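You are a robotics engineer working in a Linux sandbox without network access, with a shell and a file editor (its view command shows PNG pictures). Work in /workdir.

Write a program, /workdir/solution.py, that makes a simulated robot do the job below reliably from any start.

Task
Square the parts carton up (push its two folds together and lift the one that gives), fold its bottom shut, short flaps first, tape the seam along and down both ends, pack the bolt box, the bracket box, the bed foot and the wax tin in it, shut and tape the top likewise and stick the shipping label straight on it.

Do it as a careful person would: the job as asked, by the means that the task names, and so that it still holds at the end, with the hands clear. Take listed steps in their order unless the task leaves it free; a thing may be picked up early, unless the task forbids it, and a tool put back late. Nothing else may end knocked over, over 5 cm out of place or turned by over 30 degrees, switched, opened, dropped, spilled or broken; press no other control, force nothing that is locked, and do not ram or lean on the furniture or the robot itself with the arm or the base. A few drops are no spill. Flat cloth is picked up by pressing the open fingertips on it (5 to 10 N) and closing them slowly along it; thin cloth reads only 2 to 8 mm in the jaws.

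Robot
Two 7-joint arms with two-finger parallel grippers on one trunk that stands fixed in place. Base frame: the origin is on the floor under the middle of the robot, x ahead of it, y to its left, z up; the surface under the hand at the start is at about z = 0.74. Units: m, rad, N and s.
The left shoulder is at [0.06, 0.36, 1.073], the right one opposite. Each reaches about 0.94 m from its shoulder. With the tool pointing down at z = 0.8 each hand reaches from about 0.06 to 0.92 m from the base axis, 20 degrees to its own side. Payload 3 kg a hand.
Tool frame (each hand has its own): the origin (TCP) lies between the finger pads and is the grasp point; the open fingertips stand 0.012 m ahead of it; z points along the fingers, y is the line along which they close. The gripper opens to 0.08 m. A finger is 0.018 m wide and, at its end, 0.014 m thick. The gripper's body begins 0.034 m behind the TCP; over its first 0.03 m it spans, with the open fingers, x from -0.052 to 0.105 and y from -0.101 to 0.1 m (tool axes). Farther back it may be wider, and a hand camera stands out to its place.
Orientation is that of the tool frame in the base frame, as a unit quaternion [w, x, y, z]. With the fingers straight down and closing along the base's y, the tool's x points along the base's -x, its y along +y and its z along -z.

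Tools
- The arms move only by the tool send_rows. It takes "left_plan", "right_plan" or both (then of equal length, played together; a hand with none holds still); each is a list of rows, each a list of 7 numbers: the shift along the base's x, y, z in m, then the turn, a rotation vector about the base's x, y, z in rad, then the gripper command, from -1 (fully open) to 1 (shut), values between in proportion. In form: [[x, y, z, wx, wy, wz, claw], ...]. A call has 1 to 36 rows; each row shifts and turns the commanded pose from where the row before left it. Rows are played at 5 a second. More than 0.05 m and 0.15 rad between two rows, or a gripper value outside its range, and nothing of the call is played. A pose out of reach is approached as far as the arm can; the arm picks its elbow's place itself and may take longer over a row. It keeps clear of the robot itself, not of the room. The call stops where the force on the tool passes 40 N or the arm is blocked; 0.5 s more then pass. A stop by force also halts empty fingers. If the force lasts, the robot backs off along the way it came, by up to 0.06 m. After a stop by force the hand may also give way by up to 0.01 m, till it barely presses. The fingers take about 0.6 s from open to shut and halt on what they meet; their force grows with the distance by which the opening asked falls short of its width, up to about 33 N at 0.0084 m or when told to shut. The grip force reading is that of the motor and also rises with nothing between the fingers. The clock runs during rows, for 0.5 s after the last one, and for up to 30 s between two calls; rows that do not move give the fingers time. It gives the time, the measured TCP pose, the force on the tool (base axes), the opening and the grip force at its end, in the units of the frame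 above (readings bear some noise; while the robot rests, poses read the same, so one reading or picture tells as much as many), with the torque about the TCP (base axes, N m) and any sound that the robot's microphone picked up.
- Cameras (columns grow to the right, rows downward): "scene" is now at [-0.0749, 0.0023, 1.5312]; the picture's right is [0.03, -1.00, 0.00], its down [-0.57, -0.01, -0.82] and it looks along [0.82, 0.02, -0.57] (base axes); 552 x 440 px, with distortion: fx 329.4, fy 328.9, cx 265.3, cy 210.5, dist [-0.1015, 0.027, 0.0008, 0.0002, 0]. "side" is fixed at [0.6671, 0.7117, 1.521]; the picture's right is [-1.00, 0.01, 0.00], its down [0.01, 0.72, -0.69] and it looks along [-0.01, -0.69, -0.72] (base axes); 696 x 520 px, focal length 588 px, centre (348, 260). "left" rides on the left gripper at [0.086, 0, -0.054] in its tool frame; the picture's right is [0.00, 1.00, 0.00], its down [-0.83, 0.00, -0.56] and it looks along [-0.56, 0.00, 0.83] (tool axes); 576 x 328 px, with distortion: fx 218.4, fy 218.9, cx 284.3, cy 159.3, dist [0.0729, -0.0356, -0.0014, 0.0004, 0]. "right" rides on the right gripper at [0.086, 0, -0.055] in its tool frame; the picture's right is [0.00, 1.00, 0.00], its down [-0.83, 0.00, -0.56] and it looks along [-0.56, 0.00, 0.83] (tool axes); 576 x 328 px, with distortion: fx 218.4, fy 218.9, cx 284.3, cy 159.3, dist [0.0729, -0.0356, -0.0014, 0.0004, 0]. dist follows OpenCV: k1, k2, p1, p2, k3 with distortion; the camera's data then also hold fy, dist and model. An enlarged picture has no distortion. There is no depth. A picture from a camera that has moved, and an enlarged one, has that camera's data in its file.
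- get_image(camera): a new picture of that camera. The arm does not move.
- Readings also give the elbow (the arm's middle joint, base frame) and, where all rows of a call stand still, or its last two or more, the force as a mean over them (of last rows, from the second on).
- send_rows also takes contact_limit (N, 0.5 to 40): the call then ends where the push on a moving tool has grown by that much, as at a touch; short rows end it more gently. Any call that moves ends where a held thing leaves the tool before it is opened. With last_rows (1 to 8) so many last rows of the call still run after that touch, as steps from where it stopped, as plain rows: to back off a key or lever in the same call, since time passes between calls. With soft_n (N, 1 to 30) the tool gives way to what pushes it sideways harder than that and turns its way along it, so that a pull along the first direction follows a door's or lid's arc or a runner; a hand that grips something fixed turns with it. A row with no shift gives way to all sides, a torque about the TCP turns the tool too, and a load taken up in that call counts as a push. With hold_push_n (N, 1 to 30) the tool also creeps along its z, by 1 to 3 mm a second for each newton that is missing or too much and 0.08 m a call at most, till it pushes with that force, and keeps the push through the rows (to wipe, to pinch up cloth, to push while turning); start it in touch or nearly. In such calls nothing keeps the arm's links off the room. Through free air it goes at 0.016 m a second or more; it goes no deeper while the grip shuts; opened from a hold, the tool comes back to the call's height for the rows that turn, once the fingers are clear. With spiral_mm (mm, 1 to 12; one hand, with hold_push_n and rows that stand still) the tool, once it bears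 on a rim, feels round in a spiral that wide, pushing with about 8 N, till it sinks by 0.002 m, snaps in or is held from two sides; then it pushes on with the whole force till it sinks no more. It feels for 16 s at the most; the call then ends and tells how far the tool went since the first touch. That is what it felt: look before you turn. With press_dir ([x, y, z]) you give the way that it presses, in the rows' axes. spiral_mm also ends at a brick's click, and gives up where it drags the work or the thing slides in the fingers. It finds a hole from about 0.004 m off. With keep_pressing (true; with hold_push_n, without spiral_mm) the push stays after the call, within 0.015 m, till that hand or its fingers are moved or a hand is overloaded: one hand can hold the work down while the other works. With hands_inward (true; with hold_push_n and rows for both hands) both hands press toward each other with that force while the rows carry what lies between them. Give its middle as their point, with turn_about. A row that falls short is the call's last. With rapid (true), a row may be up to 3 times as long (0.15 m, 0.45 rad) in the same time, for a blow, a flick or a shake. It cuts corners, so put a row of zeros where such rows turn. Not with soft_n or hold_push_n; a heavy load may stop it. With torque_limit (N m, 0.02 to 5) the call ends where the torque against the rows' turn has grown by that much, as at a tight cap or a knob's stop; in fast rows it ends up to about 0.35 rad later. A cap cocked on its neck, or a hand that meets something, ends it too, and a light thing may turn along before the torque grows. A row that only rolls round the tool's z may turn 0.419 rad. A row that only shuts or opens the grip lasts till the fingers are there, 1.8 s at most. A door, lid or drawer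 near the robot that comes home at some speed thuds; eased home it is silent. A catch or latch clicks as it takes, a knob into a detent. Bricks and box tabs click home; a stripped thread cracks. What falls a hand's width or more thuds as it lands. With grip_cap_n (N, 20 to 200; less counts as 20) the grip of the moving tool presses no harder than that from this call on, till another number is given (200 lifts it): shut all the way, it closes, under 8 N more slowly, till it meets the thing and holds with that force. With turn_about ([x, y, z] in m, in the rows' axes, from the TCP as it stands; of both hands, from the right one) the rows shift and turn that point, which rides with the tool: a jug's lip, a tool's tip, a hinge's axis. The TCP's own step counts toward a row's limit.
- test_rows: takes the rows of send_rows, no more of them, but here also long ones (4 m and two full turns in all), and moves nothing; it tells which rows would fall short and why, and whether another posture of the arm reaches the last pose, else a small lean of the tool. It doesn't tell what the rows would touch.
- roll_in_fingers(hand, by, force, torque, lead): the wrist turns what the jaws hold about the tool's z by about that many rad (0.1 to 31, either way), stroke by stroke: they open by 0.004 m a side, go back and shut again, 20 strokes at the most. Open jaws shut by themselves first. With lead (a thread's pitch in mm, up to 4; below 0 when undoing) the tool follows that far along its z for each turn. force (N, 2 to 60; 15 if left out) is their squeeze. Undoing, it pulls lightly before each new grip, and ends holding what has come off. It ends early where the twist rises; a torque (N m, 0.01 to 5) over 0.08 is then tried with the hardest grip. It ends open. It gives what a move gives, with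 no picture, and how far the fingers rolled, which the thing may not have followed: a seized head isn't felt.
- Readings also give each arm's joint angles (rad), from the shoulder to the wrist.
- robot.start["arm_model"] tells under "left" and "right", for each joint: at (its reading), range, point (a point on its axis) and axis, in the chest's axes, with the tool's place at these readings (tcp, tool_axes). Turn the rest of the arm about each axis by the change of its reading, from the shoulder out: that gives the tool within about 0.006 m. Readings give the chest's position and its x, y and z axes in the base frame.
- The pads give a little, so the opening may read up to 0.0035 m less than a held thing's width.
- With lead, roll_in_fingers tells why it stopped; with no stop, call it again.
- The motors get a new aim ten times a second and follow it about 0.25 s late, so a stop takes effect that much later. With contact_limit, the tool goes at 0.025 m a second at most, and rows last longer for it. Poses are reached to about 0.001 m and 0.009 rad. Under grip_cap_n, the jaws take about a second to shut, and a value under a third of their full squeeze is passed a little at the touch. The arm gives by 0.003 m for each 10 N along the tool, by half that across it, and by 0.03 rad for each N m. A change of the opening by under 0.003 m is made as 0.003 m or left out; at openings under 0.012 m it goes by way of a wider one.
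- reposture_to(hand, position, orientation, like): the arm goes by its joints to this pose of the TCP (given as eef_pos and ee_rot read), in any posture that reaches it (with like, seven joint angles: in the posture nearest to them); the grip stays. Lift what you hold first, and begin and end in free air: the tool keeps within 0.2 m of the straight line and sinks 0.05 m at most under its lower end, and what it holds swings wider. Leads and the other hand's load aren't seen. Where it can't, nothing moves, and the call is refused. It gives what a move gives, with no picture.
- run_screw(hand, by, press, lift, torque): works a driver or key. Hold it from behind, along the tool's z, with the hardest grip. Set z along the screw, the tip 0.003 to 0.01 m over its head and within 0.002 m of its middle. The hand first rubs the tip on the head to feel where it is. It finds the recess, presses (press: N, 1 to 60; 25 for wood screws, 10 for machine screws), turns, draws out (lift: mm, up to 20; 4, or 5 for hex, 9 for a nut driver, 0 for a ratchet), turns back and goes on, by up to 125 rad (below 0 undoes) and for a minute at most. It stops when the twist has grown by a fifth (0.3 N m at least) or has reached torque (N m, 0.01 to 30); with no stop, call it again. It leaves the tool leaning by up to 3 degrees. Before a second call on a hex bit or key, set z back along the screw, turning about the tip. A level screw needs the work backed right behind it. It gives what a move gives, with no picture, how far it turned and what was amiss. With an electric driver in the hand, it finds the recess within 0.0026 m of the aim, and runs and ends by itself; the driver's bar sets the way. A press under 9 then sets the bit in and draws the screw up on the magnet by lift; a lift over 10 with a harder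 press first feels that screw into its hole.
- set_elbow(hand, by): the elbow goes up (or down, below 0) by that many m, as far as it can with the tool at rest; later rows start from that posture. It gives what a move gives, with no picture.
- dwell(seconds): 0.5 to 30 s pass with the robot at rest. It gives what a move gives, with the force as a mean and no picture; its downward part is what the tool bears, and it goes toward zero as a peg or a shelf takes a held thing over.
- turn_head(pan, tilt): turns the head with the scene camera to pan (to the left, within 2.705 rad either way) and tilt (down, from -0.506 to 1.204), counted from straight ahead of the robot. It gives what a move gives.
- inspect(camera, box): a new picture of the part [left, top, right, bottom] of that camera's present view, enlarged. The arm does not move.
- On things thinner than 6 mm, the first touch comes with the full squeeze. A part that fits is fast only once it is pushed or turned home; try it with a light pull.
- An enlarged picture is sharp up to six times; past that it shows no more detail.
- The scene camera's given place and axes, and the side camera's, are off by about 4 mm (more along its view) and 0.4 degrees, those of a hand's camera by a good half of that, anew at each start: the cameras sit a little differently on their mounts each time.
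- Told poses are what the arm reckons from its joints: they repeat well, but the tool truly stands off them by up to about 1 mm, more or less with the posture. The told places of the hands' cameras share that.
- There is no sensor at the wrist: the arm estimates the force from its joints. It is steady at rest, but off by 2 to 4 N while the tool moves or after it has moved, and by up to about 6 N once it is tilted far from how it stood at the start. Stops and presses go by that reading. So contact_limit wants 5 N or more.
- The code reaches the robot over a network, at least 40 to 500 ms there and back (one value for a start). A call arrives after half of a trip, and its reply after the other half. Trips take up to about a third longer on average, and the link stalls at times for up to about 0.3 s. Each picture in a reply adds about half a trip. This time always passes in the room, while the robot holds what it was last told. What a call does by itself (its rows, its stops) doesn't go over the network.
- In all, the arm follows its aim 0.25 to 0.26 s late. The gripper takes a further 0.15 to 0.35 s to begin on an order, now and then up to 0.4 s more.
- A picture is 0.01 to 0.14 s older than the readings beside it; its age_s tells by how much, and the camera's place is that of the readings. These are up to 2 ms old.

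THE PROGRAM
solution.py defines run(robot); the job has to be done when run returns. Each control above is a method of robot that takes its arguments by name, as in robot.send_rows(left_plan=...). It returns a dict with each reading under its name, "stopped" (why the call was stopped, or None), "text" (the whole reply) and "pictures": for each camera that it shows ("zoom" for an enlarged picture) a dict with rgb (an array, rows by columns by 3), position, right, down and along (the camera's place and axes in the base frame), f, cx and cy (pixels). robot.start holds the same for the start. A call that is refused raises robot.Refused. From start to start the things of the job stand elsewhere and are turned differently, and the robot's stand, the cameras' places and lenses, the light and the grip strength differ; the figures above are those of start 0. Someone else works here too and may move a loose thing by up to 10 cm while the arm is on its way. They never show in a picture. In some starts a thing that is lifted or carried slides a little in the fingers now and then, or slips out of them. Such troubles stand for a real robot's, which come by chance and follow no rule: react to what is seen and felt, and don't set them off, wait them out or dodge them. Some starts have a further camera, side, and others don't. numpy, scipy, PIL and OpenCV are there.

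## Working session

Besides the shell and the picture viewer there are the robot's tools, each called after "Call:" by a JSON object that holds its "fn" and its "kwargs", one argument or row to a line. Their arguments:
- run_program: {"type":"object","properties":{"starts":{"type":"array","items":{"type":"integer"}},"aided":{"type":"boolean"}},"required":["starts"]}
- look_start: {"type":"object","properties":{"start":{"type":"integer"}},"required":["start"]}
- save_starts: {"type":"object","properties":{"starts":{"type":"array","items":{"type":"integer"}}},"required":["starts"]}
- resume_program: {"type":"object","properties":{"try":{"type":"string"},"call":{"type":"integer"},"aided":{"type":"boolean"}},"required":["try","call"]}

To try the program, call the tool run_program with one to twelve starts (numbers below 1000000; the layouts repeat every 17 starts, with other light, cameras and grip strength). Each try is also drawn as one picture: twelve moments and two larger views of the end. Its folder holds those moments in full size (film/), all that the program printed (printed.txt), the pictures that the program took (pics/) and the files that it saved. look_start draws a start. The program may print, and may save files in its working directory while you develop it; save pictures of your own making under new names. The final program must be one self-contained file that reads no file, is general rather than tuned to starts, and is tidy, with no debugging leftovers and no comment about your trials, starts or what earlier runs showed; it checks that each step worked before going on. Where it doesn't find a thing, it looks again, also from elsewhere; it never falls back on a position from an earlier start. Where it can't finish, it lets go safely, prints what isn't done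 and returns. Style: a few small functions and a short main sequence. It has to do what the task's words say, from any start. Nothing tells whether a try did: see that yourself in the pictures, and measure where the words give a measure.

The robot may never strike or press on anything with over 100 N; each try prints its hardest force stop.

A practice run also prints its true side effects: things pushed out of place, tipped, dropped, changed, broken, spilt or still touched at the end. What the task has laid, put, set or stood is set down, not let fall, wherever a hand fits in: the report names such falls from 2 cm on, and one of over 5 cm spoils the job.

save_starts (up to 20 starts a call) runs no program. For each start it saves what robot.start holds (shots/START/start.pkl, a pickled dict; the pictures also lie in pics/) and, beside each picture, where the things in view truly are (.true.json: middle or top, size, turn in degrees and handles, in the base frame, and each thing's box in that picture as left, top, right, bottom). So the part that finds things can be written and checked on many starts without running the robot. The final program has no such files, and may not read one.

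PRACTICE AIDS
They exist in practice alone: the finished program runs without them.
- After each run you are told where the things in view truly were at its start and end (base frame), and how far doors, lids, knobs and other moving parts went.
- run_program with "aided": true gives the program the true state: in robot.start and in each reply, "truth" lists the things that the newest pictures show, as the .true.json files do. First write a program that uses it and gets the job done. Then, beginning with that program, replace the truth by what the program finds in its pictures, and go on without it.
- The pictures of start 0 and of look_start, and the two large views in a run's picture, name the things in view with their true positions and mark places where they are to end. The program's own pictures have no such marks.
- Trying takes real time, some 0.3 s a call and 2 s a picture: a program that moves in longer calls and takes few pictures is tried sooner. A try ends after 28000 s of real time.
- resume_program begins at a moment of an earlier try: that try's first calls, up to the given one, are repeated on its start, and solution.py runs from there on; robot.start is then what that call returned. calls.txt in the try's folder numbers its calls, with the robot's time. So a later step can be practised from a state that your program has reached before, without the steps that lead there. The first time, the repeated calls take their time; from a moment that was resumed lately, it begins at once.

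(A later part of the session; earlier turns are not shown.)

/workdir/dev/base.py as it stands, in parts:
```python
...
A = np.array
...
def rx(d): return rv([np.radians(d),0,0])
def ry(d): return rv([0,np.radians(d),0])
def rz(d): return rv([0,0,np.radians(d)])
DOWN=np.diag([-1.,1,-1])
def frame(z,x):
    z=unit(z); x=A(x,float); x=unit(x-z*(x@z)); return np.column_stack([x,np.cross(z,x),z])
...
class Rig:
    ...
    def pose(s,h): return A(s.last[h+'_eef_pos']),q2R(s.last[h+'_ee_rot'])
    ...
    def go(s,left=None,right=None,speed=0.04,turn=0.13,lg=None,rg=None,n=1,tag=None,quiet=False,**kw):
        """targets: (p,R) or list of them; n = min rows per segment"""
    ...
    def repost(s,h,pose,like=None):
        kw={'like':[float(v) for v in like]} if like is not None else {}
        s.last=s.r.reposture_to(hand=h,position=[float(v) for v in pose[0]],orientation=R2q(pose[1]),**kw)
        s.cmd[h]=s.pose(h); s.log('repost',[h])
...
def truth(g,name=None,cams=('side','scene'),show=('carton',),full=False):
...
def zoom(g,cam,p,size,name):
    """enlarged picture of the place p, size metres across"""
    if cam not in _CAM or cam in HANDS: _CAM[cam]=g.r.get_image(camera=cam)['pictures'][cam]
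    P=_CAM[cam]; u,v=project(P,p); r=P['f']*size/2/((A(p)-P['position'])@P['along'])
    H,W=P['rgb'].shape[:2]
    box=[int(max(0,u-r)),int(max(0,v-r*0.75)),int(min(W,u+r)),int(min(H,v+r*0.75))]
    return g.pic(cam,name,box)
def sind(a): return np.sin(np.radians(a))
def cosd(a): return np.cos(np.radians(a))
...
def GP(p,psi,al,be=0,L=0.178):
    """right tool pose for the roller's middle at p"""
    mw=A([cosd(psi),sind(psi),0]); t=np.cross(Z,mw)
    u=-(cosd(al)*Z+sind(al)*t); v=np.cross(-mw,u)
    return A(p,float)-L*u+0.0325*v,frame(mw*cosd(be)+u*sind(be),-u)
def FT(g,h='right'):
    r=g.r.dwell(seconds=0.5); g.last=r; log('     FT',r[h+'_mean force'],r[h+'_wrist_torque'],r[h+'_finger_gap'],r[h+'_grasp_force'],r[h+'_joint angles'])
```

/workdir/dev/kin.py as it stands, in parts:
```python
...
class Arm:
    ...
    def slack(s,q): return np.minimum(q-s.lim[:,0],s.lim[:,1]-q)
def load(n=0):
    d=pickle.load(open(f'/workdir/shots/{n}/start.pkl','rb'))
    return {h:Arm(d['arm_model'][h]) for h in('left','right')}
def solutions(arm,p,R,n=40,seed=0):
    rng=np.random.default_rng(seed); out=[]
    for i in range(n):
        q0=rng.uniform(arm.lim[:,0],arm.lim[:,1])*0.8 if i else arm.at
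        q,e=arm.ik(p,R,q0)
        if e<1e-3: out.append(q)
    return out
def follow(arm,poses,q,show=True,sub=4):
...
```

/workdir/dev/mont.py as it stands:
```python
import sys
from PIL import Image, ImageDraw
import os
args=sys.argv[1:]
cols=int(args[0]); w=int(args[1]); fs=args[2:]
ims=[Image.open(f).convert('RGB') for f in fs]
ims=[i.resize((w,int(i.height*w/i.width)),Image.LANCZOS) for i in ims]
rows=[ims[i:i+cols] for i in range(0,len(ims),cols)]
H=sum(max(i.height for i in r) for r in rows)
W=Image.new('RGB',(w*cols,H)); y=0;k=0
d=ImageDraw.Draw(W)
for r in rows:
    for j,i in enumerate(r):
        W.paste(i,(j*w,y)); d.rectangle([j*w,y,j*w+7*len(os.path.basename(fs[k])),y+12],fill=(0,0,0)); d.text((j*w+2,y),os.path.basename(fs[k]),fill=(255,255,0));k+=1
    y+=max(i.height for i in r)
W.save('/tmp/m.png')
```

View /tmp/m.png

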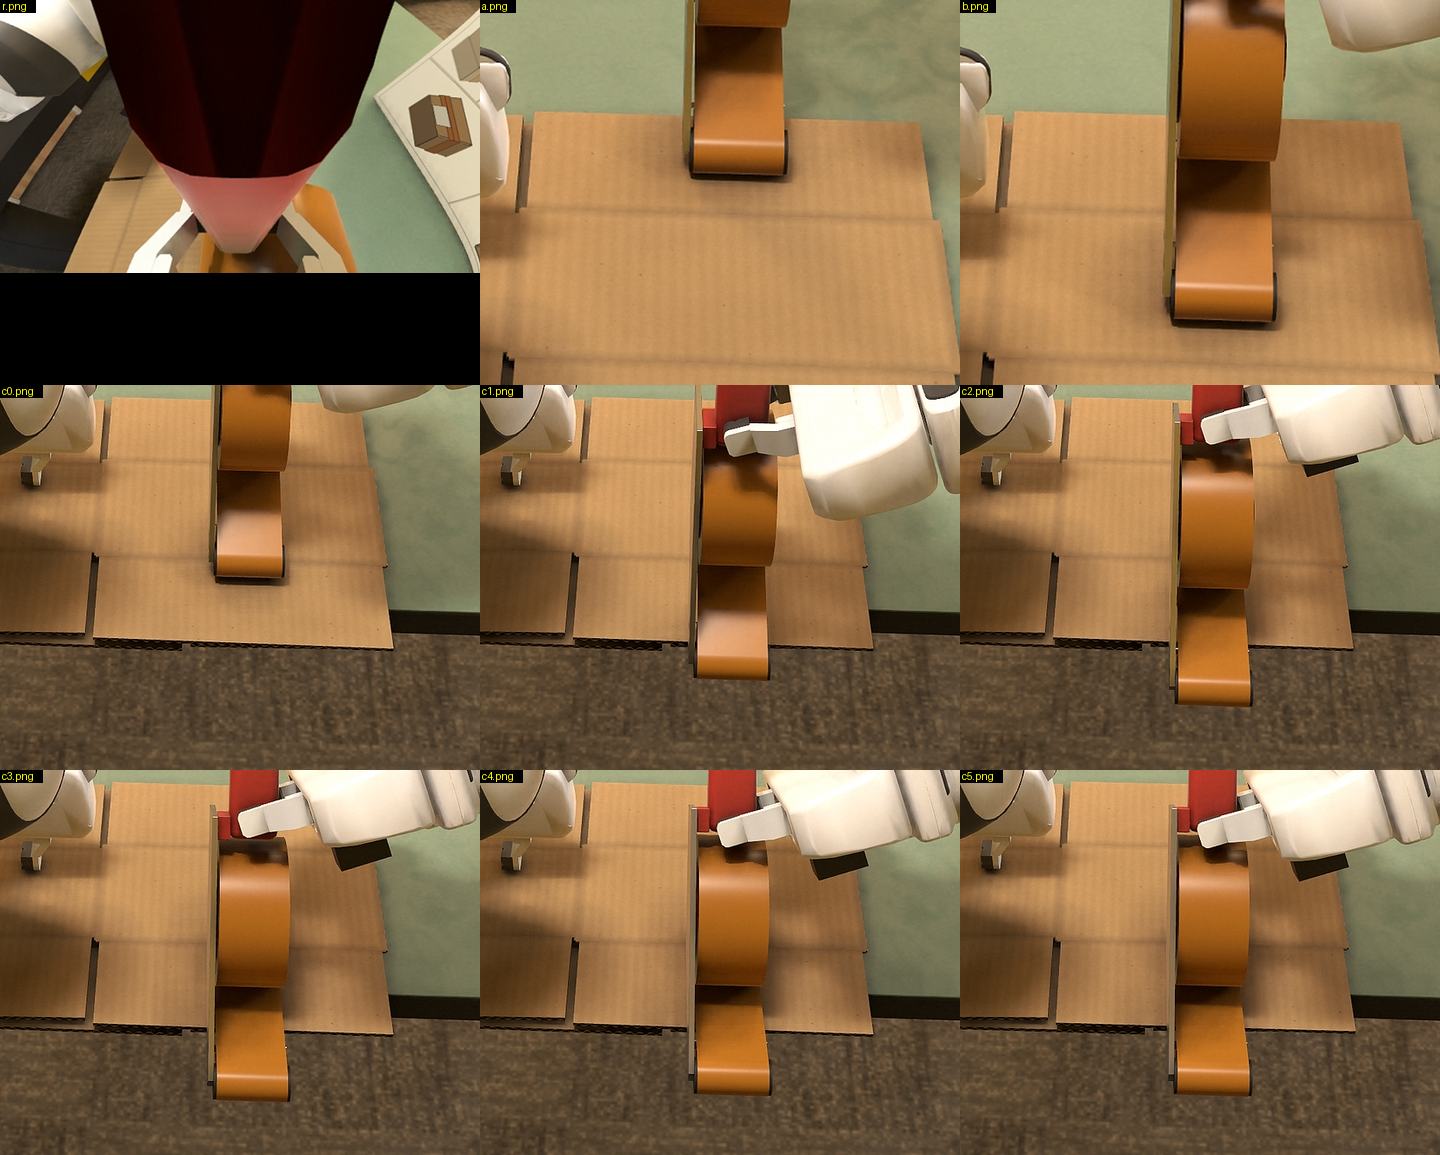

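```bash
cd /workdir; tail -1 runs/013_start14/calls.txt; grep -n "" runs/013_start14/calls.txt | sed -n 30,72p | tr '\n' ';'
```

```text
70 96.9 s get_image
30:30 47.5 s send_rows;31:31 49.8 s send_rows;32:32 51.1 s dwell;33:33 51.5 s get_image;34:34 52.0 s get_image;35:35 53.9 s send_rows;36:36 55.3 s dwell;37:37 56.4 s send_rows;38:38 57.7 s dwell;39:39 58.8 s send_rows;40:40 60.1 s dwell;41:41 60.5 s get_image;42:42 61.0 s inspect;43:43 62.6 s send_rows;44:44 64.0 s dwell;45:45 65.7 s send_rows;46:46 67.0 s dwell;47:47 69.3 s send_rows;48:48 70.6 s dwell;49:49 71.0 s get_image;50:50 71.5 s inspect;51:51 74.2 s send_rows;52:52 75.5 s dwell;53:53 75.9 s inspect;54:54 80.1 s send_rows;55:55 81.4 s dwell;56:56 81.8 s inspect;57:57 84.0 s send_rows;58:58 85.4 s dwell;59:59 85.7 s inspect;60:60 87.6 s send_rows;61:61 89.0 s dwell;62:62 89.3 s inspect;63:63 91.0 s send_rows;64:64 92.4 s dwell;65:65 92.7 s inspect;66:66 94.1 s send_rows;67:67 95.5 s dwell;68:68 95.9 s inspect;69:69 96.4 s get_image;70:70 96.9 s get_image;
```

View /workdir/runs/013_start14/film.png

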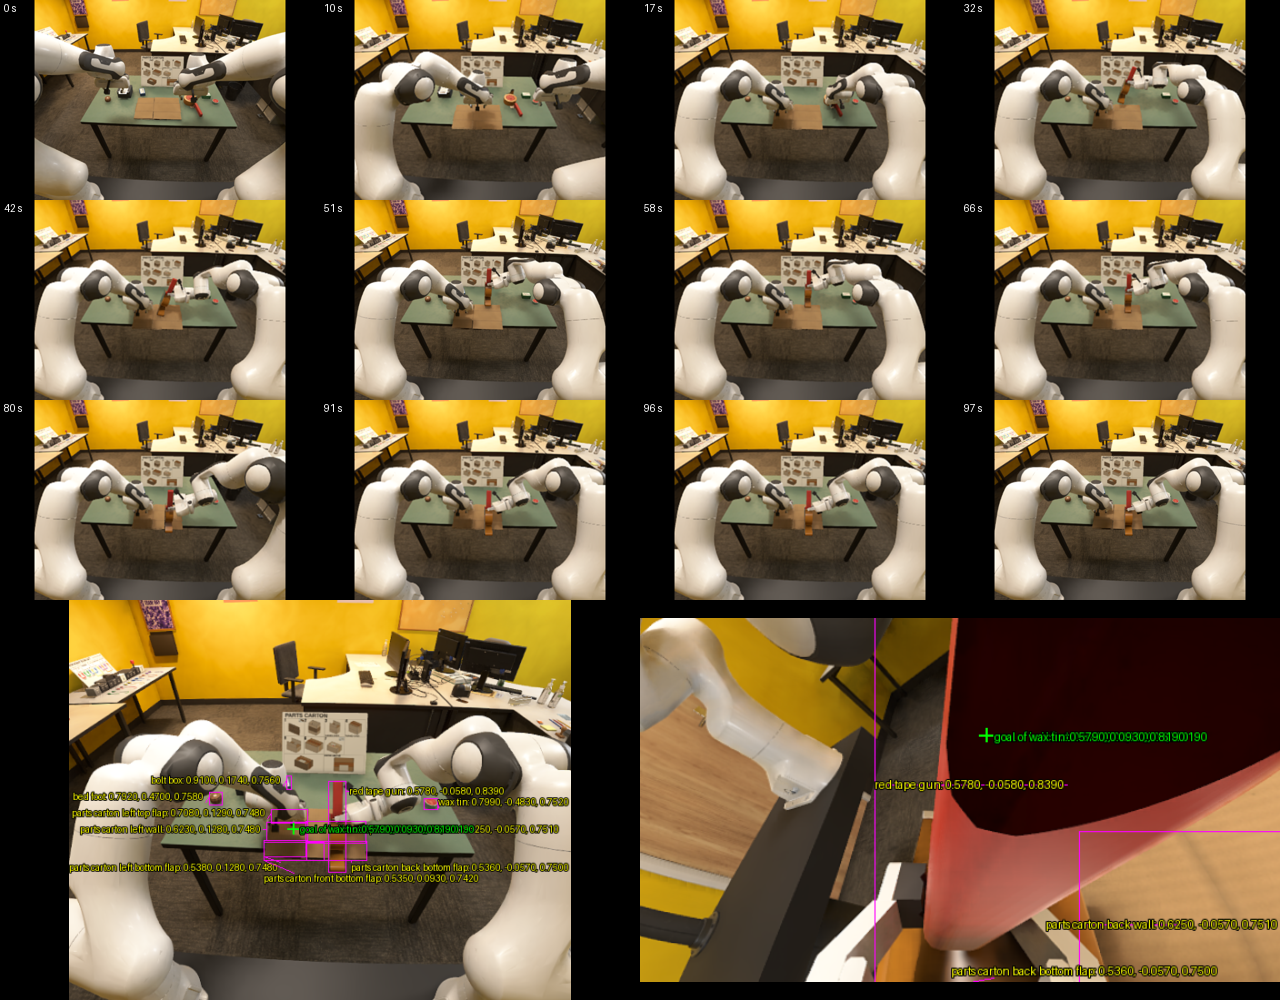

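```bash
cd /workdir; cat > dev/e8.py <<'E'
def run(robot):
    g=Rig(robot)
    B=19
    g.go(right=GP([0.57,-0.14,0.78],90,-10,B),speed=0.01); FT(g)
    zoom(g,'scene',[0.62,-0.06,0.77],0.35,'a')
    g.go(right=GP([0.68,-0.06,0.78],90,-35,B)); FT(g)
    for z in (0.764,0.761):
        g.go(right=GP([0.68,-0.06,z],90,-35,B),speed=0.005); FT(g)
    zoom(g,'scene',[0.62,-0.06,0.77],0.35,'b')
    g.go(right=GP([0.60,-0.06,0.761],90,-35,B),speed=0.008); FT(g)
    g.go(right=GP([0.57,-0.14,0.79],90,-10,B),speed=0.01); FT(g)
    zoom(g,'scene',[0.62,-0.06,0.77],0.35,'c')
    g.go(right=GP([0.74,-0.06,0.78],90,30,B)); FT(g)
    for z in (0.764,0.759):
        g.go(right=GP([0.74,-0.06,z],90,30,B),speed=0.005); FT(g)
    g.go(right=GP([0.64,-0.06,0.759],90,30,B),speed=0.008); FT(g)
    g.go(right=GP([0.6,-0.14,0.79],90,10,B),speed=0.01); FT(g)
    zoom(g,'scene',[0.62,-0.06,0.77],0.35,'d')
    truth(g,'e',show=('gun','tape'),full=True)
E
cat dev/base.py dev/e8.py > solution.py
```

```text
(no output)
```

Call:
{"fn": "resume_program", "kwargs": {
  "try": "013_start14",
  "call": 52,
  "aided": true
}}

```text
start 14: the program ran to its end; ended at 121 s after 29 calls; force stops 0; side effects: pk carton left is still touched; pk gun is still touched; picture: runs/014_start14/film.png
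truly, at the start (base frame, m): parts carton middle [0.715, 0.095, 0.742], turned -90.0 degrees; bolt box middle [0.91, 0.174, 0.756], turned -165.0 degrees; parts carton inside top [0.67, 0.095, 0.818], turned -90.0 degrees; bracket box middle [0.879, -0.418, 0.757], turned 89.0 degrees; bed foot middle [0.792, 0.47, 0.758], turned 39.0 degrees; wax tin middle [0.799, -0.483, 0.752], turned 31.0 degrees; shipping label middle [0.856, 0.33, 0.815], turned -90.0 degrees; parts carton right bottom flap middle [0.63, -0.09, 0.744], turned to -0.0 degrees (shut 90.0, open 0.0); parts carton back bottom flap middle [0.626, -0.055, 0.751], turned to 0.0 degrees (shut 90.0, open 0.0); parts carton right wall middle [0.715, -0.09, 0.744], turned to 2.0 degrees (shut 90.0, open 0.0); parts carton back wall middle [0.715, -0.055, 0.751], turned to 178.0 degrees (shut 90.0, open 0.0); parts carton left bottom flap middle [0.63, 0.13, 0.748], turned to 0.0 degrees (shut 90.0, open 0.0); red tape gun middle [0.764, -0.271, 0.769], turned 10.0 degrees; parts carton front bottom flap middle [0.626, 0.095, 0.742], turned to 0.0 degrees (shut 90.0, open 0.0); parts carton left wall middle [0.715, 0.13, 0.748], turned to 2.0 degrees (shut 90.0, open 0.0); parts carton back top flap middle [0.804, -0.055, 0.751], turned to 0.0 degrees (shut 90.0, open 0.0)
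truly, at the end (base frame, m): parts carton middle [0.62, 0.099, 0.742], turned -102.0 degrees; bolt box middle [0.91, 0.174, 0.756], turned -165.0 degrees; parts carton inside top [0.576, 0.109, 0.818], turned -102.0 degrees; bracket box middle [0.879, -0.418, 0.757], turned 89.0 degrees; bed foot middle [0.792, 0.47, 0.758], turned 39.0 degrees; wax tin middle [0.799, -0.483, 0.752], turned 31.0 degrees; shipping label middle [0.856, 0.33, 0.815], turned -90.0 degrees; parts carton left wall middle [0.627, 0.134, 0.748], turned to 2.0 degrees (shut 90.0, open 0.0); red tape gun middle [0.623, -0.138, 0.939], turned 0.0 degrees; parts carton left top flap middle [0.71, 0.115, 0.748], turned to 0.0 degrees (shut 90.0, open 0.0); parts carton front top flap middle [0.706, 0.08, 0.742], turned to 0.1 degrees (shut 90.0, open 0.0); parts carton left bottom flap middle [0.544, 0.152, 0.748], turned to 0.0 degrees (shut 90.0, open 0.0); parts carton front bottom flap middle [0.533, 0.119, 0.742], turned to 0.1 degrees (shut 90.0, open 0.0); parts carton back wall middle [0.587, -0.047, 0.751], turned to 178.0 degrees (shut 90.0, open 0.0); parts carton back top flap middle [0.674, -0.066, 0.751], turned to 0.4 degrees (shut 90.0, open 0.0); parts carton back bottom flap middle [0.5, -0.028, 0.751], turned to 0.0 degrees (shut 90.0, open 0.0)
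truly, parts that move: parts carton right bottom flap turns from 90 (shut) to 0 (open) degrees: -0 at the start, -0 to -0 on the way, -0 at the end; parts carton back bottom flap turns from 90 (shut) to 0 (open) degrees: 0 at the start, 0 to 0 on the way, 0 at the end; parts carton right wall turns from 90 (shut) to 0 (open) degrees: 2 at the start, 2 to 2 on the way, 2 at the end; parts carton back wall turns from 90 (shut) to 0 (open) degrees: 178 at the start, 178 to 178 on the way, 178 at the end; parts carton left bottom flap turns from 90 (shut) to 0 (open) degrees: 0 at the start, 0 to 0 on the way, 0 at the end; parts carton front bottom flap turns from 90 (shut) to 0 (open) degrees: 0 at the start, 0 to 0.1 on the way, 0.1 at the end; parts carton left wall turns from 90 (shut) to 0 (open) degrees: 2 at the start, 2 to 2 on the way, 2 at the end; parts carton back top flap turns from 90 (shut) to 0 (open) degrees: 0 at the start, 0 to 0.5 on the way, 0.4 at the end
```

```bash
cd /workdir; dev/lg 130; d=$(ls -d runs/* | tail -1); python3 dev/mont.py 4 380 $d/[abcd].png
```

```text
04:43:14
[t=79.0] r:[0.6323 -0.1387 0.9506] F=[-0.7 -2.2 -2.8] g=0.0221 
 FT [-0.7, -1.97, -2.79] [-0.13, 0.01, -0.2] 0.0221 20.9 [-0.072, 0.469, 0.173, 1.979, 1.318, 1.25, 0.932]
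[t=83.6] r:[0.8079 -0.0589 0.9077] F=[-0.6 -3.4 -1.9] g=0.0221 
 FT [-0.67, -3.02, -2.72] [-0.05, -0.19, 0.05] 0.0221 21.1 [0.089, 1.33, 0.145, 0.646, 1.159, 1.478, 1.822]
[t=86.8] r:[0.8079 -0.0589 0.8924] F=[0.3 -2.4 -1.1] g=0.0221 
 FT [0.36, -2.12, -1.03] [0.13, -0.02, 0.05] 0.0221 20.8 [0.091, 1.396, 0.15, 0.567, 1.152, 1.489, 1.838]
[t=89.2] r:[0.8076 -0.0593 0.8905] F=[1.1 -2.6 3.7] g=0.0221 
 FT [1.59, -2.42, 4.11] [0.14, 0.51, 0.05] 0.0221 21.1 [0.091, 1.41, 0.152, 0.55, 1.152, 1.496, 1.854]
[t=93.9] r:[0.7278 -0.0589 0.8894] F=[1.9 -1. 3.] g=0.0221 
 FT [1.59, -1.01, 2.65] [0.2, 0.38, 0.15] 0.0221 21.3 [0.073, 0.955, 0.136, 1.342, 1.25, 1.361, 1.536]
[t=99.2] r:[0.632 -0.1386 0.9605] F=[-0.3 -2.1 -3.] g=0.0221 
 FT [-0.07, -1.96, -3.09] [-0.07, -0.04, -0.1] 0.0221 21.1 [-0.038, 0.449, 0.134, 1.979, 1.323, 1.271, 0.948]
[t=103.2] r:[0.6785 -0.0587 0.9516] F=[0.9 -2.3 -2.3] g=0.0221 
 FT [1.35, -1.99, -2.28] [-0.13, 0.15, 0.26] 0.0221 21.3 [0.047, 0.536, 0.234, 1.894, 1.609, 0.993, 0.208]
[t=106.2] r:[0.678 -0.0591 0.9355] F=[0.9 -1.8 -2.] g=0.0221 
 FT [0.76, -1.89, -2.07] [-0.09, 0.33, 0.13] 0.0221 20.7 [0.045, 0.567, 0.232, 1.885, 1.618, 0.993, 0.18]
[t=108.6] r:[0.6789 -0.0589 0.931] F=[1.3 -1.6 -2.] g=0.0221 
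 FT [1.4, -1.48, -2.04] [-0.14, 0.37, 0.15] 0.0221 21.5 [0.047, 0.579, 0.232, 1.88, 1.62, 0.991, 0.173]
[t=113.4] r:[0.5783 -0.0593 0.9337] F=[2.1 -2.7 4.] g=0.0221 ERR 0.004 
 FT [2.05, -2.75, 4.93] [0.08, -0.36, 0.24] 0.0221 20.8 [0.024, 0.361, 0.284, 2.225, 1.773, 1.002, -0.012]
[t=117.7] r:[0.5999 -0.1394 0.9732] F=[-0.6 -1. -3.] g=0.0221 
 FT [-0.61, -1.23, -2.9] [-0.16, 0.17, -0.08] 0.0221 20.9 [-0.075, 0.302, 0.192, 2.175, 1.454, 1.169, 0.534]
 {'name': 'red tape gun', 'centre': [0.623, -0.138, 0.939], 'size': [0.307, 0.125, 0.058], 'yaw': 0.0, 'tilt': 90, 'foot_top_z': [
 T e 
```

View /tmp/m.png

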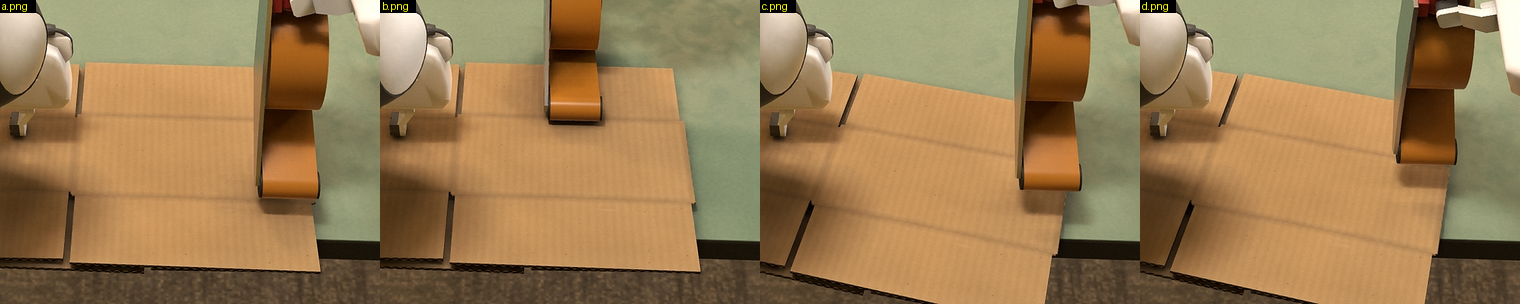

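```bash
cd /workdir; cat > dev/layouts.py <<'E'
import json,glob,numpy as np,cv2
def things(n):
    T={}
    for f in glob.glob(f'/workdir/shots/{n}/pics/*.true.json'):
        t=json.load(open(f))
        for x in (t['things'] if isinstance(t,dict) else t): T[x['name']]=x
    return T
if __name__=='__main__':
    S=300; tiles=[]
    for n in range(17):
        T=things(n); im=np.full((170,390,3),255,np.uint8)
        P=lambda x,y:(int((0.65-y)*S),int((1.05-x)*S))
        for x in np.arange(0.5,1.01,0.1): cv2.line(im,P(x,1),P(x,-1),(225,225,225))
        for y in np.arange(-0.6,0.61,0.1): cv2.line(im,P(0,y),P(2,y),(225,225,225) if abs(y)>0.01 else (150,150,150))
        cv2.line(im,P(0.545,1),P(0.545,-1),(0,150,0))
        for k,col in (('parts carton',(40,110,170)),('bolt box',(255,0,0)),('bracket box',(0,160,0)),('bed foot',(0,60,120)),('wax tin',(0,0,255)),('shipping label',(120,120,120)),('label feeder',(0,0,0)),('red tape gun',(0,120,255))):
            if k not in T: continue
            t=T[k]; c=np.array(t['centre'][:2]); a=np.radians(t['yaw']); u=np.array([np.cos(a),np.sin(a)]); v=np.array([-u[1],u[0]]); L,W=t['size'][:2]
            if k=='parts carton': c=c+0.075*u; L,W=0.37,0.254
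            pts=[(-L/2,-W/2),(L/2,-W/2),(L/2,W/2),(-L/2,W/2)]
            if k in('bed foot','wax tin'): pts=[(0.026*np.cos(b),0.026*np.sin(b)) for b in np.arange(0,6.28,0.5)]
            if k=='red tape gun': pts=[(-.153,-.028),(.142,-.0625),(.154,-.05),(.07,.05),(.02,.062),(-.02,0.02),(-.023,-.008),(-.153,-.008)]
            cv2.polylines(im,[np.array([P(*(c+p*u+q*v)) for p,q in pts])],True,col,1,cv2.LINE_AA)
        cv2.putText(im,str(n),(3,15),0,0.5,(0,0,0)); im[-1]=0; im[:,-1]=0; tiles.append(im)
    tiles+=[np.full_like(tiles[0],255)]*3
    cv2.imwrite('/tmp/m.png',np.vstack([np.hstack(tiles[i:i+4]) for i in range(0,20,4)]))
E
python3 dev/layouts.py
```

```text
(no output)
```

View /tmp/m.png

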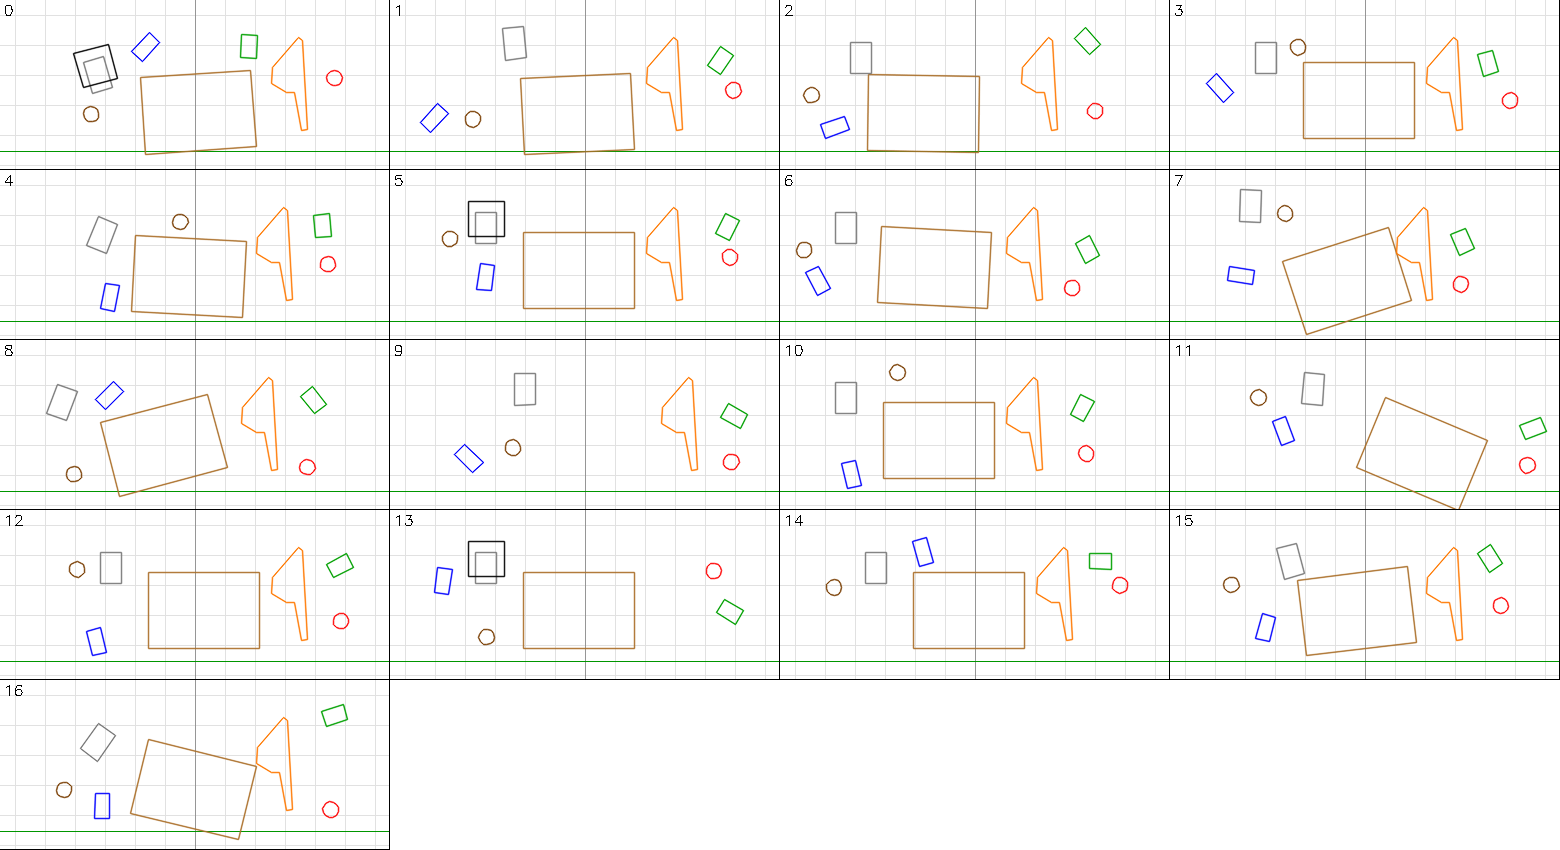

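```bash
cd /workdir; cat > /tmp/k3.py <<'E'
import sys; import os; os.chdir('/tmp'); sys.path.insert(0,'/workdir/dev')
from base import *; from kin import *
arms=load(14)
def path(R0,yaw0,yaw1):
    # carton frame rotation C (identity = lying), centre c ; pinch point in lying frame
    pl=A([-0.115,0,0.077]); out=[]
    for f,c in ((0,[0.63,0.06,0.8185]),(0.0,[0.63,0.06,0.86]),(0.33,[0.63,0.06,0.91]),(0.66,[0.63,0.06,0.91]),(1,[0.64,0.05,0.89])):
        C=rz(yaw0+(yaw1-yaw0)*f)@ry(90*f); out.append((A(c)+C@pl,C@R0))
    return out
for h,yaw0,yaw1 in (('left',0,90),('left',0,0),('left',20,90),('right',0,-90),('right',-20,-90),('right',0,90),('right',20,90),('left',-20,-90)):
  for sx in (1,-1):
    a=arms[h]; P=path(frame([1,0,0],[0,sx,0]),yaw0,yaw1); best=[]
    for q in solutions(a,*P[0],n=25):
        r=follow(a,P,q,show=False); best.append((max(e for _,e in r).round(3),-min(a.slack(k).min() for k,_ in r).round(2),list(q.round(2)),list(r[-1][0].round(2))))
    best.sort(); print(h,yaw0,yaw1,sx,len(best),*[np.array2string(np.r_[b[0],-b[1],b[2],b[3]],precision=2) for b in best[:1]],flush=True)
E
python3 /tmp/k3.py
```

```text
left 0 90 1 16 [ 0.    0.52  0.99  0.4  -0.13  2.48 -2.25  1.36  1.4   0.5   0.29 -0.13  1.85  0.04  1.    0.35]
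left 0 90 -1 12 [ 0.    0.56 -1.02 -1.15  1.93  2.38 -1.94  0.56 -1.3  -1.99 -0.43  2.28  1.84  0.37  1.04 -3.  ]
left 0 0 1 16 [ 0.    0.52  0.99  0.4  -0.13  2.48 -2.25  1.36  1.4   0.5   0.63 -0.08  1.33  0.05  1.18 -1.15]
left 0 0 -1 12 [ 0.09  0.03  2.82 -0.82 -2.11  2.56 -2.72  1.82 -2.22  2.69 -1.4  -1.48  1.31 -1.4   1.71 -3.62]
left 20 90 1 11 [ 0.    0.79  0.83  0.55  0.15  2.21 -1.84  1.54  1.17  0.19  0.3   0.21  1.85 -0.07  1.    0.43]
left 20 90 -1 9 [ 0.    0.79  0.87  0.55  0.11  2.21 -1.83  1.53 -1.96  0.23  0.3   0.17  1.85 -0.06  1.   -2.72]
right 0 -90 1 11 [ 0.    0.77  1.02  0.55 -0.02  2.19 -2.1   1.35 -1.91  0.38  0.43  0.16  1.66 -0.08  1.06 -2.57]
right 0 -90 -1 12 [ 0.    0.71  0.83  0.56  0.18  2.2  -2.15  1.43  1.19  0.18  0.45  0.4   1.65 -0.2   1.08  0.64]
right -20 -90 1 9 [ 0.    0.98  0.94  0.75  0.18  1.85 -1.76  1.59 -2.14  0.12  0.47  0.48  1.65 -0.24  1.08 -2.48]
right -20 -90 -1 12 [ 0.    0.98  0.92  0.75  0.2   1.85 -1.77  1.6   1.    0.09  0.47  0.51  1.65 -0.25  1.08  0.67]
right 0 90 1 11 [ 0.    0.03 -1.16 -1.61  2.13  1.79  2.01 -0.55  1.35 -1.83 -1.21  1.76  1.03  1.17  1.6   0.31]
right 0 90 -1 12 [ 0.    0.43  0.19  0.77  0.81  2.24 -2.43  1.72  0.98  0.17  1.    1.01  1.06 -0.8   1.44 -2.14]
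right 20 90 1 11 [ 0.2   0.03 -1.54 -0.6   2.41  2.36 -2.49  1.1  -1.44 -2.25 -0.69  2.83  1.38 -2.83 -0.55 -2.65]
right 20 90 -1 12 [ 0.2   0.03 -1.55 -0.59  2.43  2.36 -2.49  1.1   1.69 -2.25 -0.69  2.83  1.38 -2.83 -0.55  0.49]
left -20 -90 1 12 [ 0.2   0.03 -1.02  1.34  1.12  2.62  2.73  1.29  0.44  2.83 -0.63 -2.08  1.75  2.53 -0.55  0.93]
left -20 -90 -1 13 [ 0.04  0.03 -0.94  1.18  1.12  2.63  2.81  1.35 -2.57  1.35  0.83 -1.08  1.47  0.74  1.29  0.2 ]
```

```bash
cd /workdir; cat > dev/e9.py <<'E'
def run(robot):
    g=Rig(robot)
    c=A([0.628,0.086,0.8185]); y0=1
    g.go(right=([0.55,-0.35,1.0],DOWN),lg=-1,quiet=True)
    R0=frame([1,0,0],[0,1,0]); pl=A([-0.112,0,0.0768])
    def P(c,yaw,roll,back=0):
        C=rz(yaw)@ry(roll); return A(c)+C@(pl-[back,0,0]),C@R0
    g.repost('left',P(c+[0,0,0.03],y0,0,0.07),like=[0.99,0.4,-0.13,2.48,-2.25,1.36,1.4])
    g.go(left=[P(c,y0,0,0.05),P(c,y0,0)],speed=0.02,lg=-0.3)
    g.go(lg=1,n=5); FT(g,'left')
    truth(g,'a')
    g.go(left=P(c+[0,0,0.05],y0,0),speed=0.015); FT(g,'left')
    truth(g,'b')
    e=A([0.665,0.04,0.8675])
    def Q(f): 
        a=90*f; p=c+(e-c)*f; p[2]=0.74+0.1275*sind(a)+0.0785*cosd(a)+0.045; return P(p,y0+(90-y0)*f,a)
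    g.go(left=[Q(f) for f in (0.25,0.5)],turn=0.1); FT(g,'left')
    truth(g,'c')
    g.go(left=[Q(f) for f in (0.75,1)],turn=0.1); FT(g,'left')
    truth(g,'d')
    g.go(left=P(e,90,90),speed=0.008); FT(g,'left')
    truth(g,'e')
E
cat dev/base.py dev/e9.py > solution.py
```

```text
(no output)
```

Call:
{"fn": "resume_program", "kwargs": {
  "try": "010_start14",
  "call": 33,
  "aided": true
}}

```text
start 14: the program ran to its end; ended at 91 s after 23 calls; force stops 1, the hardest at 40 N; side effects: pk carton back bottom is still touched; picture: runs/015_start14/film.png
truly, at the start (base frame, m): parts carton middle [0.715, 0.095, 0.742], turned -90.0 degrees; bolt box middle [0.91, 0.174, 0.756], turned -165.0 degrees; parts carton inside top [0.67, 0.095, 0.818], turned -90.0 degrees; bracket box middle [0.879, -0.418, 0.757], turned 89.0 degrees; bed foot middle [0.792, 0.47, 0.758], turned 39.0 degrees; wax tin middle [0.799, -0.483, 0.752], turned 31.0 degrees; shipping label middle [0.856, 0.33, 0.815], turned -90.0 degrees; parts carton right bottom flap middle [0.63, -0.09, 0.744], turned to -0.0 degrees (shut 90.0, open 0.0); parts carton back bottom flap middle [0.626, -0.055, 0.751], turned to 0.0 degrees (shut 90.0, open 0.0); parts carton right wall middle [0.715, -0.09, 0.744], turned to 2.0 degrees (shut 90.0, open 0.0); parts carton back wall middle [0.715, -0.055, 0.751], turned to 178.0 degrees (shut 90.0, open 0.0); parts carton left bottom flap middle [0.63, 0.13, 0.748], turned to 0.0 degrees (shut 90.0, open 0.0); red tape gun middle [0.764, -0.271, 0.769], turned 10.0 degrees; parts carton front bottom flap middle [0.626, 0.095, 0.742], turned to 0.0 degrees (shut 90.0, open 0.0); parts carton left wall middle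 [0.715, 0.13, 0.748], turned to 2.0 degrees (shut 90.0, open 0.0); parts carton back top flap middle [0.804, -0.055, 0.751], turned to 0.0 degrees (shut 90.0, open 0.0)
truly, at the end (base frame, m): parts carton middle [0.657, -0.036, 0.867], turned 0.0 degrees; bolt box middle [0.91, 0.174, 0.756], turned -165.0 degrees; parts carton inside top [0.656, 0.04, 0.911], turned 0.0 degrees; bracket box middle [0.879, -0.418, 0.757], turned 89.0 degrees; bed foot middle [0.792, 0.47, 0.758], turned 39.0 degrees; wax tin middle [0.799, -0.483, 0.752], turned 31.0 degrees; shipping label middle [0.856, 0.33, 0.815], turned -90.0 degrees; parts carton back bottom flap middle [0.668, 0.117, 0.955], turned to 0.2 degrees (shut 90.0, open 0.0); parts carton back wall middle [0.668, 0.117, 0.867], turned to 94.6 degrees (shut 90.0, open 0.0); parts carton right bottom flap middle [0.774, 0.04, 0.952], turned to -0.0 degrees (shut 90.0, open 0.0); parts carton left bottom flap middle [0.55, 0.04, 0.951], turned to 0.0 degrees (shut 90.0, open 0.0); parts carton front bottom flap middle [0.657, -0.036, 0.955], turned to 0.1 degrees (shut 90.0, open 0.0); parts carton right wall middle [0.774, 0.041, 0.867], turned to 85.4 degrees (shut 90.0, open 0.0); parts carton left wall middle [0.55, 0.04, 0.866], turned to 85.4 degrees (shut 90.0, open 0.0); parts carton back top flap middle [0.668, 0.117, 0.778], turned to -0.0 degrees (shut 90.0, open 0.0); parts carton right top flap middle [0.774, 0.04, 0.782], turned to -0.0 degrees (shut 90.0, open 0.0)
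truly, parts that move: parts carton right bottom flap turns from 90 (shut) to 0 (open) degrees: -0 at the start, -0 to -0 on the way, -0 at the end; parts carton back bottom flap turns from 90 (shut) to 0 (open) degrees: 0 at the start, -2.1 to 1.2 on the way, 0.2 at the end; parts carton right wall turns from 90 (shut) to 0 (open) degrees: 2 at the start, 2 to 135 on the way, 85.4 at the end; parts carton back wall turns from 90 (shut) to 0 (open) degrees: 178 at the start, 45 to 178 on the way, 94.6 at the end; parts carton left bottom flap turns from 90 (shut) to 0 (open) degrees: 0 at the start, 0 to 0 on the way, 0 at the end; parts carton front bottom flap turns from 90 (shut) to 0 (open) degrees: 0 at the start, 0 to 0.1 on the way, 0.1 at the end; parts carton left wall turns from 90 (shut) to 0 (open) degrees: 2 at the start, 2 to 135 on the way, 85.4 at the end; parts carton back top flap turns from 90 (shut) to 0 (open) degrees: 0 at the start, 0 to 0 on the way, -0 at the end
```

```bash
cd /workdir; dev/lg 170; d=$(ls -d runs/* | tail -1); python3 dev/mont.py 3 500 $d/[abcde]_side.png $d/e_scene.png
```

```text
04:53:44
[t=63.4] repost l:[0.4463 0.0827 0.9261] F=[2. -1.3 -4.9] g=0.0794 
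[t=65.3] l:[0.5167 0.0843 0.8942] F=[1.5 -2.2 -3.6] g=0.0525 
[t=67.9] l:[0.5164 0.0841 0.8943] F=[1.7 -2.3 -3.] g=0.0034 
 FT [1.78, -2.29, -2.99] [0.22, -0.22, 0.13] 0.0034 20.7 [0.929, 0.386, -0.106, 2.522, -2.272, 1.388, 1.421]
 T a :[0.628, 0.086, 0.742] y-89.0 t0 bB=0 bT=0 bW=92 fB=0 lB=0 lT=0 lW=88 rB=-0 rW=88
[t=72.0] l:[0.5162 0.0844 0.9446] F=[1.4 -3.5 -6.5] g=0.0034 
 FT [1.3, -3.63, -6.52] [0.19, -0.38, 0.23] 0.0034 20.8 [0.918, 0.225, -0.113, 2.571, -2.279, 1.321, 1.332]
 T b :[0.624, 0.086, 0.79] y-89.0 t1 bB=1 bT=0 bW=92 fB=0 lB=0 lT=0 lW=88 rB=-0 rW=88
[t=77.7] l:[0.6291 0.0448 1.0631] F=[0.9 -0.2 -5.8] g=0.0034 
 FT [0.69, -0.15, -5.84] [0.01, -0.03, 0.05] 0.0034 21.2 [0.75, 0.297, -0.072, 1.805, -0.871, 1.131, 0.335]
 T c :[0.604, 0.027, 0.876] y-45.0 t45 bB=0 bT=0 bW=94 fB=0 lB=0 lW=86 rB=-0 rT=-0 rW=86
[t=83.4] l:[0.6649 0.1167 1.0238] F=[0.8 -0.7 -2.8] g=0.0034 
 FT [0.93, -0.55, -2.6] [0.1, 0.12, 0.04] 0.0034 21.2 [0.468, 0.358, -0.096, 1.709, 0.033, 1.079, 0.367]
 T d :[0.657, -0.034, 0.904] y0.0 t87 bB=-2 bT=0 bW=95 fB=0 lB=0 lW=85 rB=-0 rT=-0 rW=85
[t=88.0] l:[0.6653 0.1175 0.9788] F=[2.6 -0.2 -1.5] g=0.0034 
 FT [2.53, -0.1, -1.91] [0.12, 0.42, 0.11] 0.0034 20.6 [0.463, 0.405, -0.091, 1.758, 0.04, 0.986, 0.36]
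 T e :[0.657, -0.036, 0.867] y0.0 t90 bB=0 bT=-0 bW=95 fB=0 lB=0 lW=85 rB=-0 rT=-0 rW=85
```

View /tmp/m.png

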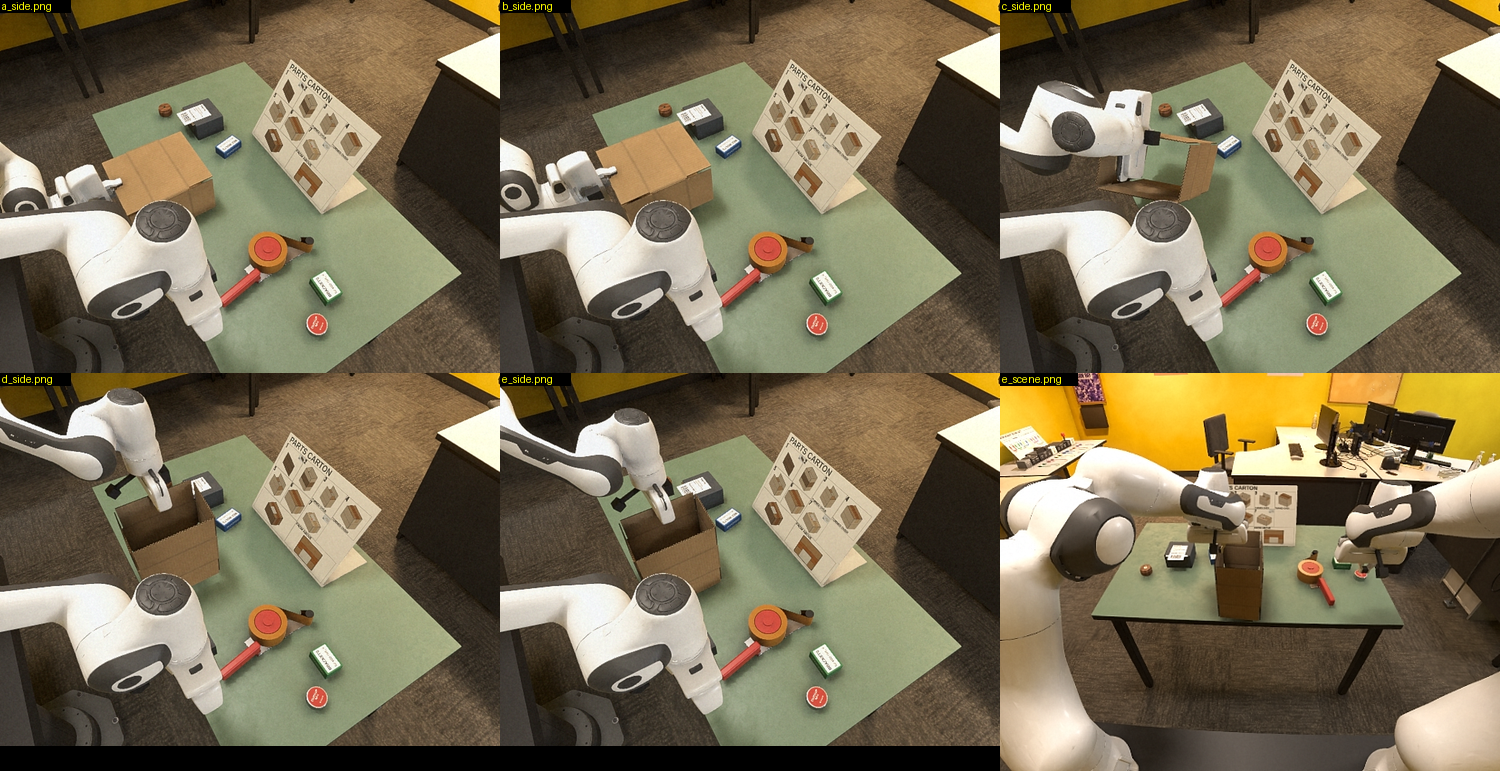

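```bash
cd /workdir; tail -1 runs/015_start14/calls.txt; cat > dev/e10.py <<'E'
def run(robot):
    g=Rig(robot)
    H=A([0.665,0.117,0.918]); p0,R0=g.pose('left')
    def L(a,dz=-0.003): return H+[0,0,dz]+rx(-a)@(p0-H),rx(-a)@DOWN
    g.go(left=L(0),speed=0.004); FT(g,'left')
    for a in (10,25,45,70):
        g.go(left=[L(a-5),L(a)],turn=0.08,quiet=True); FT(g,'left')
        truth(g,f'a{a}' if a>40 else None)
E
cat dev/base.py dev/e10.py > solution.py
```

```text
56 90.3 s get_image
```

Call:
{"fn": "resume_program", "kwargs": {
  "try": "015_start14",
  "call": 56,
  "aided": true
}}

```text
start 14: the program ran to its end; ended at 111 s after 18 calls; force stops 0; side effects: pk carton back bottom is still touched; picture: runs/016_start14/film.png
truly, at the start (base frame, m): parts carton middle [0.715, 0.095, 0.742], turned -90.0 degrees; bolt box middle [0.91, 0.174, 0.756], turned -165.0 degrees; parts carton inside top [0.67, 0.095, 0.818], turned -90.0 degrees; bracket box middle [0.879, -0.418, 0.757], turned 89.0 degrees; bed foot middle [0.792, 0.47, 0.758], turned 39.0 degrees; wax tin middle [0.799, -0.483, 0.752], turned 31.0 degrees; shipping label middle [0.856, 0.33, 0.815], turned -90.0 degrees; parts carton right bottom flap middle [0.63, -0.09, 0.744], turned to -0.0 degrees (shut 90.0, open 0.0); parts carton back bottom flap middle [0.626, -0.055, 0.751], turned to 0.0 degrees (shut 90.0, open 0.0); parts carton right wall middle [0.715, -0.09, 0.744], turned to 2.0 degrees (shut 90.0, open 0.0); parts carton back wall middle [0.715, -0.055, 0.751], turned to 178.0 degrees (shut 90.0, open 0.0); parts carton left bottom flap middle [0.63, 0.13, 0.748], turned to 0.0 degrees (shut 90.0, open 0.0); red tape gun middle [0.764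, -0.271, 0.769], turned 10.0 degrees; parts carton front bottom flap middle [0.626, 0.095, 0.742], turned to 0.0 degrees (shut 90.0, open 0.0); parts carton left wall middle [0.715, 0.13, 0.748], turned to 2.0 degrees (shut 90.0, open 0.0); parts carton back top flap middle [0.804, -0.055, 0.751], turned to 0.0 degrees (shut 90.0, open 0.0)
truly, at the end (base frame, m): parts carton middle [0.655, 0.006, 1.034], turned 0.0 degrees; bolt box middle [0.91, 0.174, 0.756], turned -165.0 degrees; parts carton inside top [0.655, 0.077, 0.982], turned 0.0 degrees; bracket box middle [0.879, -0.418, 0.757], turned 89.0 degrees; bed foot middle [0.792, 0.47, 0.758], turned 39.0 degrees; wax tin middle [0.799, -0.483, 0.752], turned 31.0 degrees; shipping label middle [0.856, 0.33, 0.815], turned -90.0 degrees; parts carton back bottom flap middle [0.668, 0.15, 0.928], turned to -3.5 degrees (shut 90.0, open 0.0); parts carton back wall middle [0.667, 0.067, 0.894], turned to 94.7 degrees (shut 90.0, open 0.0); parts carton right bottom flap middle [0.774, 0.113, 0.998], turned to -0.0 degrees (shut 90.0, open 0.0); parts carton left bottom flap middle [0.55, 0.115, 0.998], turned to 0.0 degrees (shut 90.0, open 0.0); parts carton front bottom flap middle [0.656, 0.087, 1.07], turned to 0.1 degrees (shut 90.0, open 0.0); parts carton right wall middle [0.773, 0.036, 0.964], turned to 85.3 degrees (shut 90.0, open 0.0); parts carton left wall middle [0.549, 0.037, 0.964], turned to 85.3 degrees (shut 90.0, open 0.0); parts carton back top flap middle [0.667, -0.014, 0.858], turned to -1.0 degrees (shut 90.0, open 0.0); parts carton right top flap middle [0.772, -0.042, 0.93], turned to -0.0 degrees (shut 90.0, open 0.0)
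truly, parts that move: parts carton right bottom flap turns from 90 (shut) to 0 (open) degrees: -0 at the start, -0 to -0 on the way, -0 at the end; parts carton back bottom flap turns from 90 (shut) to 0 (open) degrees: 0 at the start, -8.2 to 1.2 on the way, -3.5 at the end; parts carton right wall turns from 90 (shut) to 0 (open) degrees: 2 at the start, 2 to 88.1 on the way, 85.3 at the end; parts carton back wall turns from 90 (shut) to 0 (open) degrees: 178 at the start, 91.9 to 178 on the way, 94.7 at the end; parts carton left bottom flap turns from 90 (shut) to 0 (open) degrees: 0 at the start, 0 to 0 on the way, 0 at the end; parts carton front bottom flap turns from 90 (shut) to 0 (open) degrees: 0 at the start, 0 to 0.1 on the way, 0.1 at the end; parts carton left wall turns from 90 (shut) to 0 (open) degrees: 2 at the start, 2 to 88.1 on the way, 85.3 at the end; parts carton back top flap turns from 90 (shut) to 0 (open) degrees: 0 at the start, -1.2 to 0 on the way, -1 at the end
```

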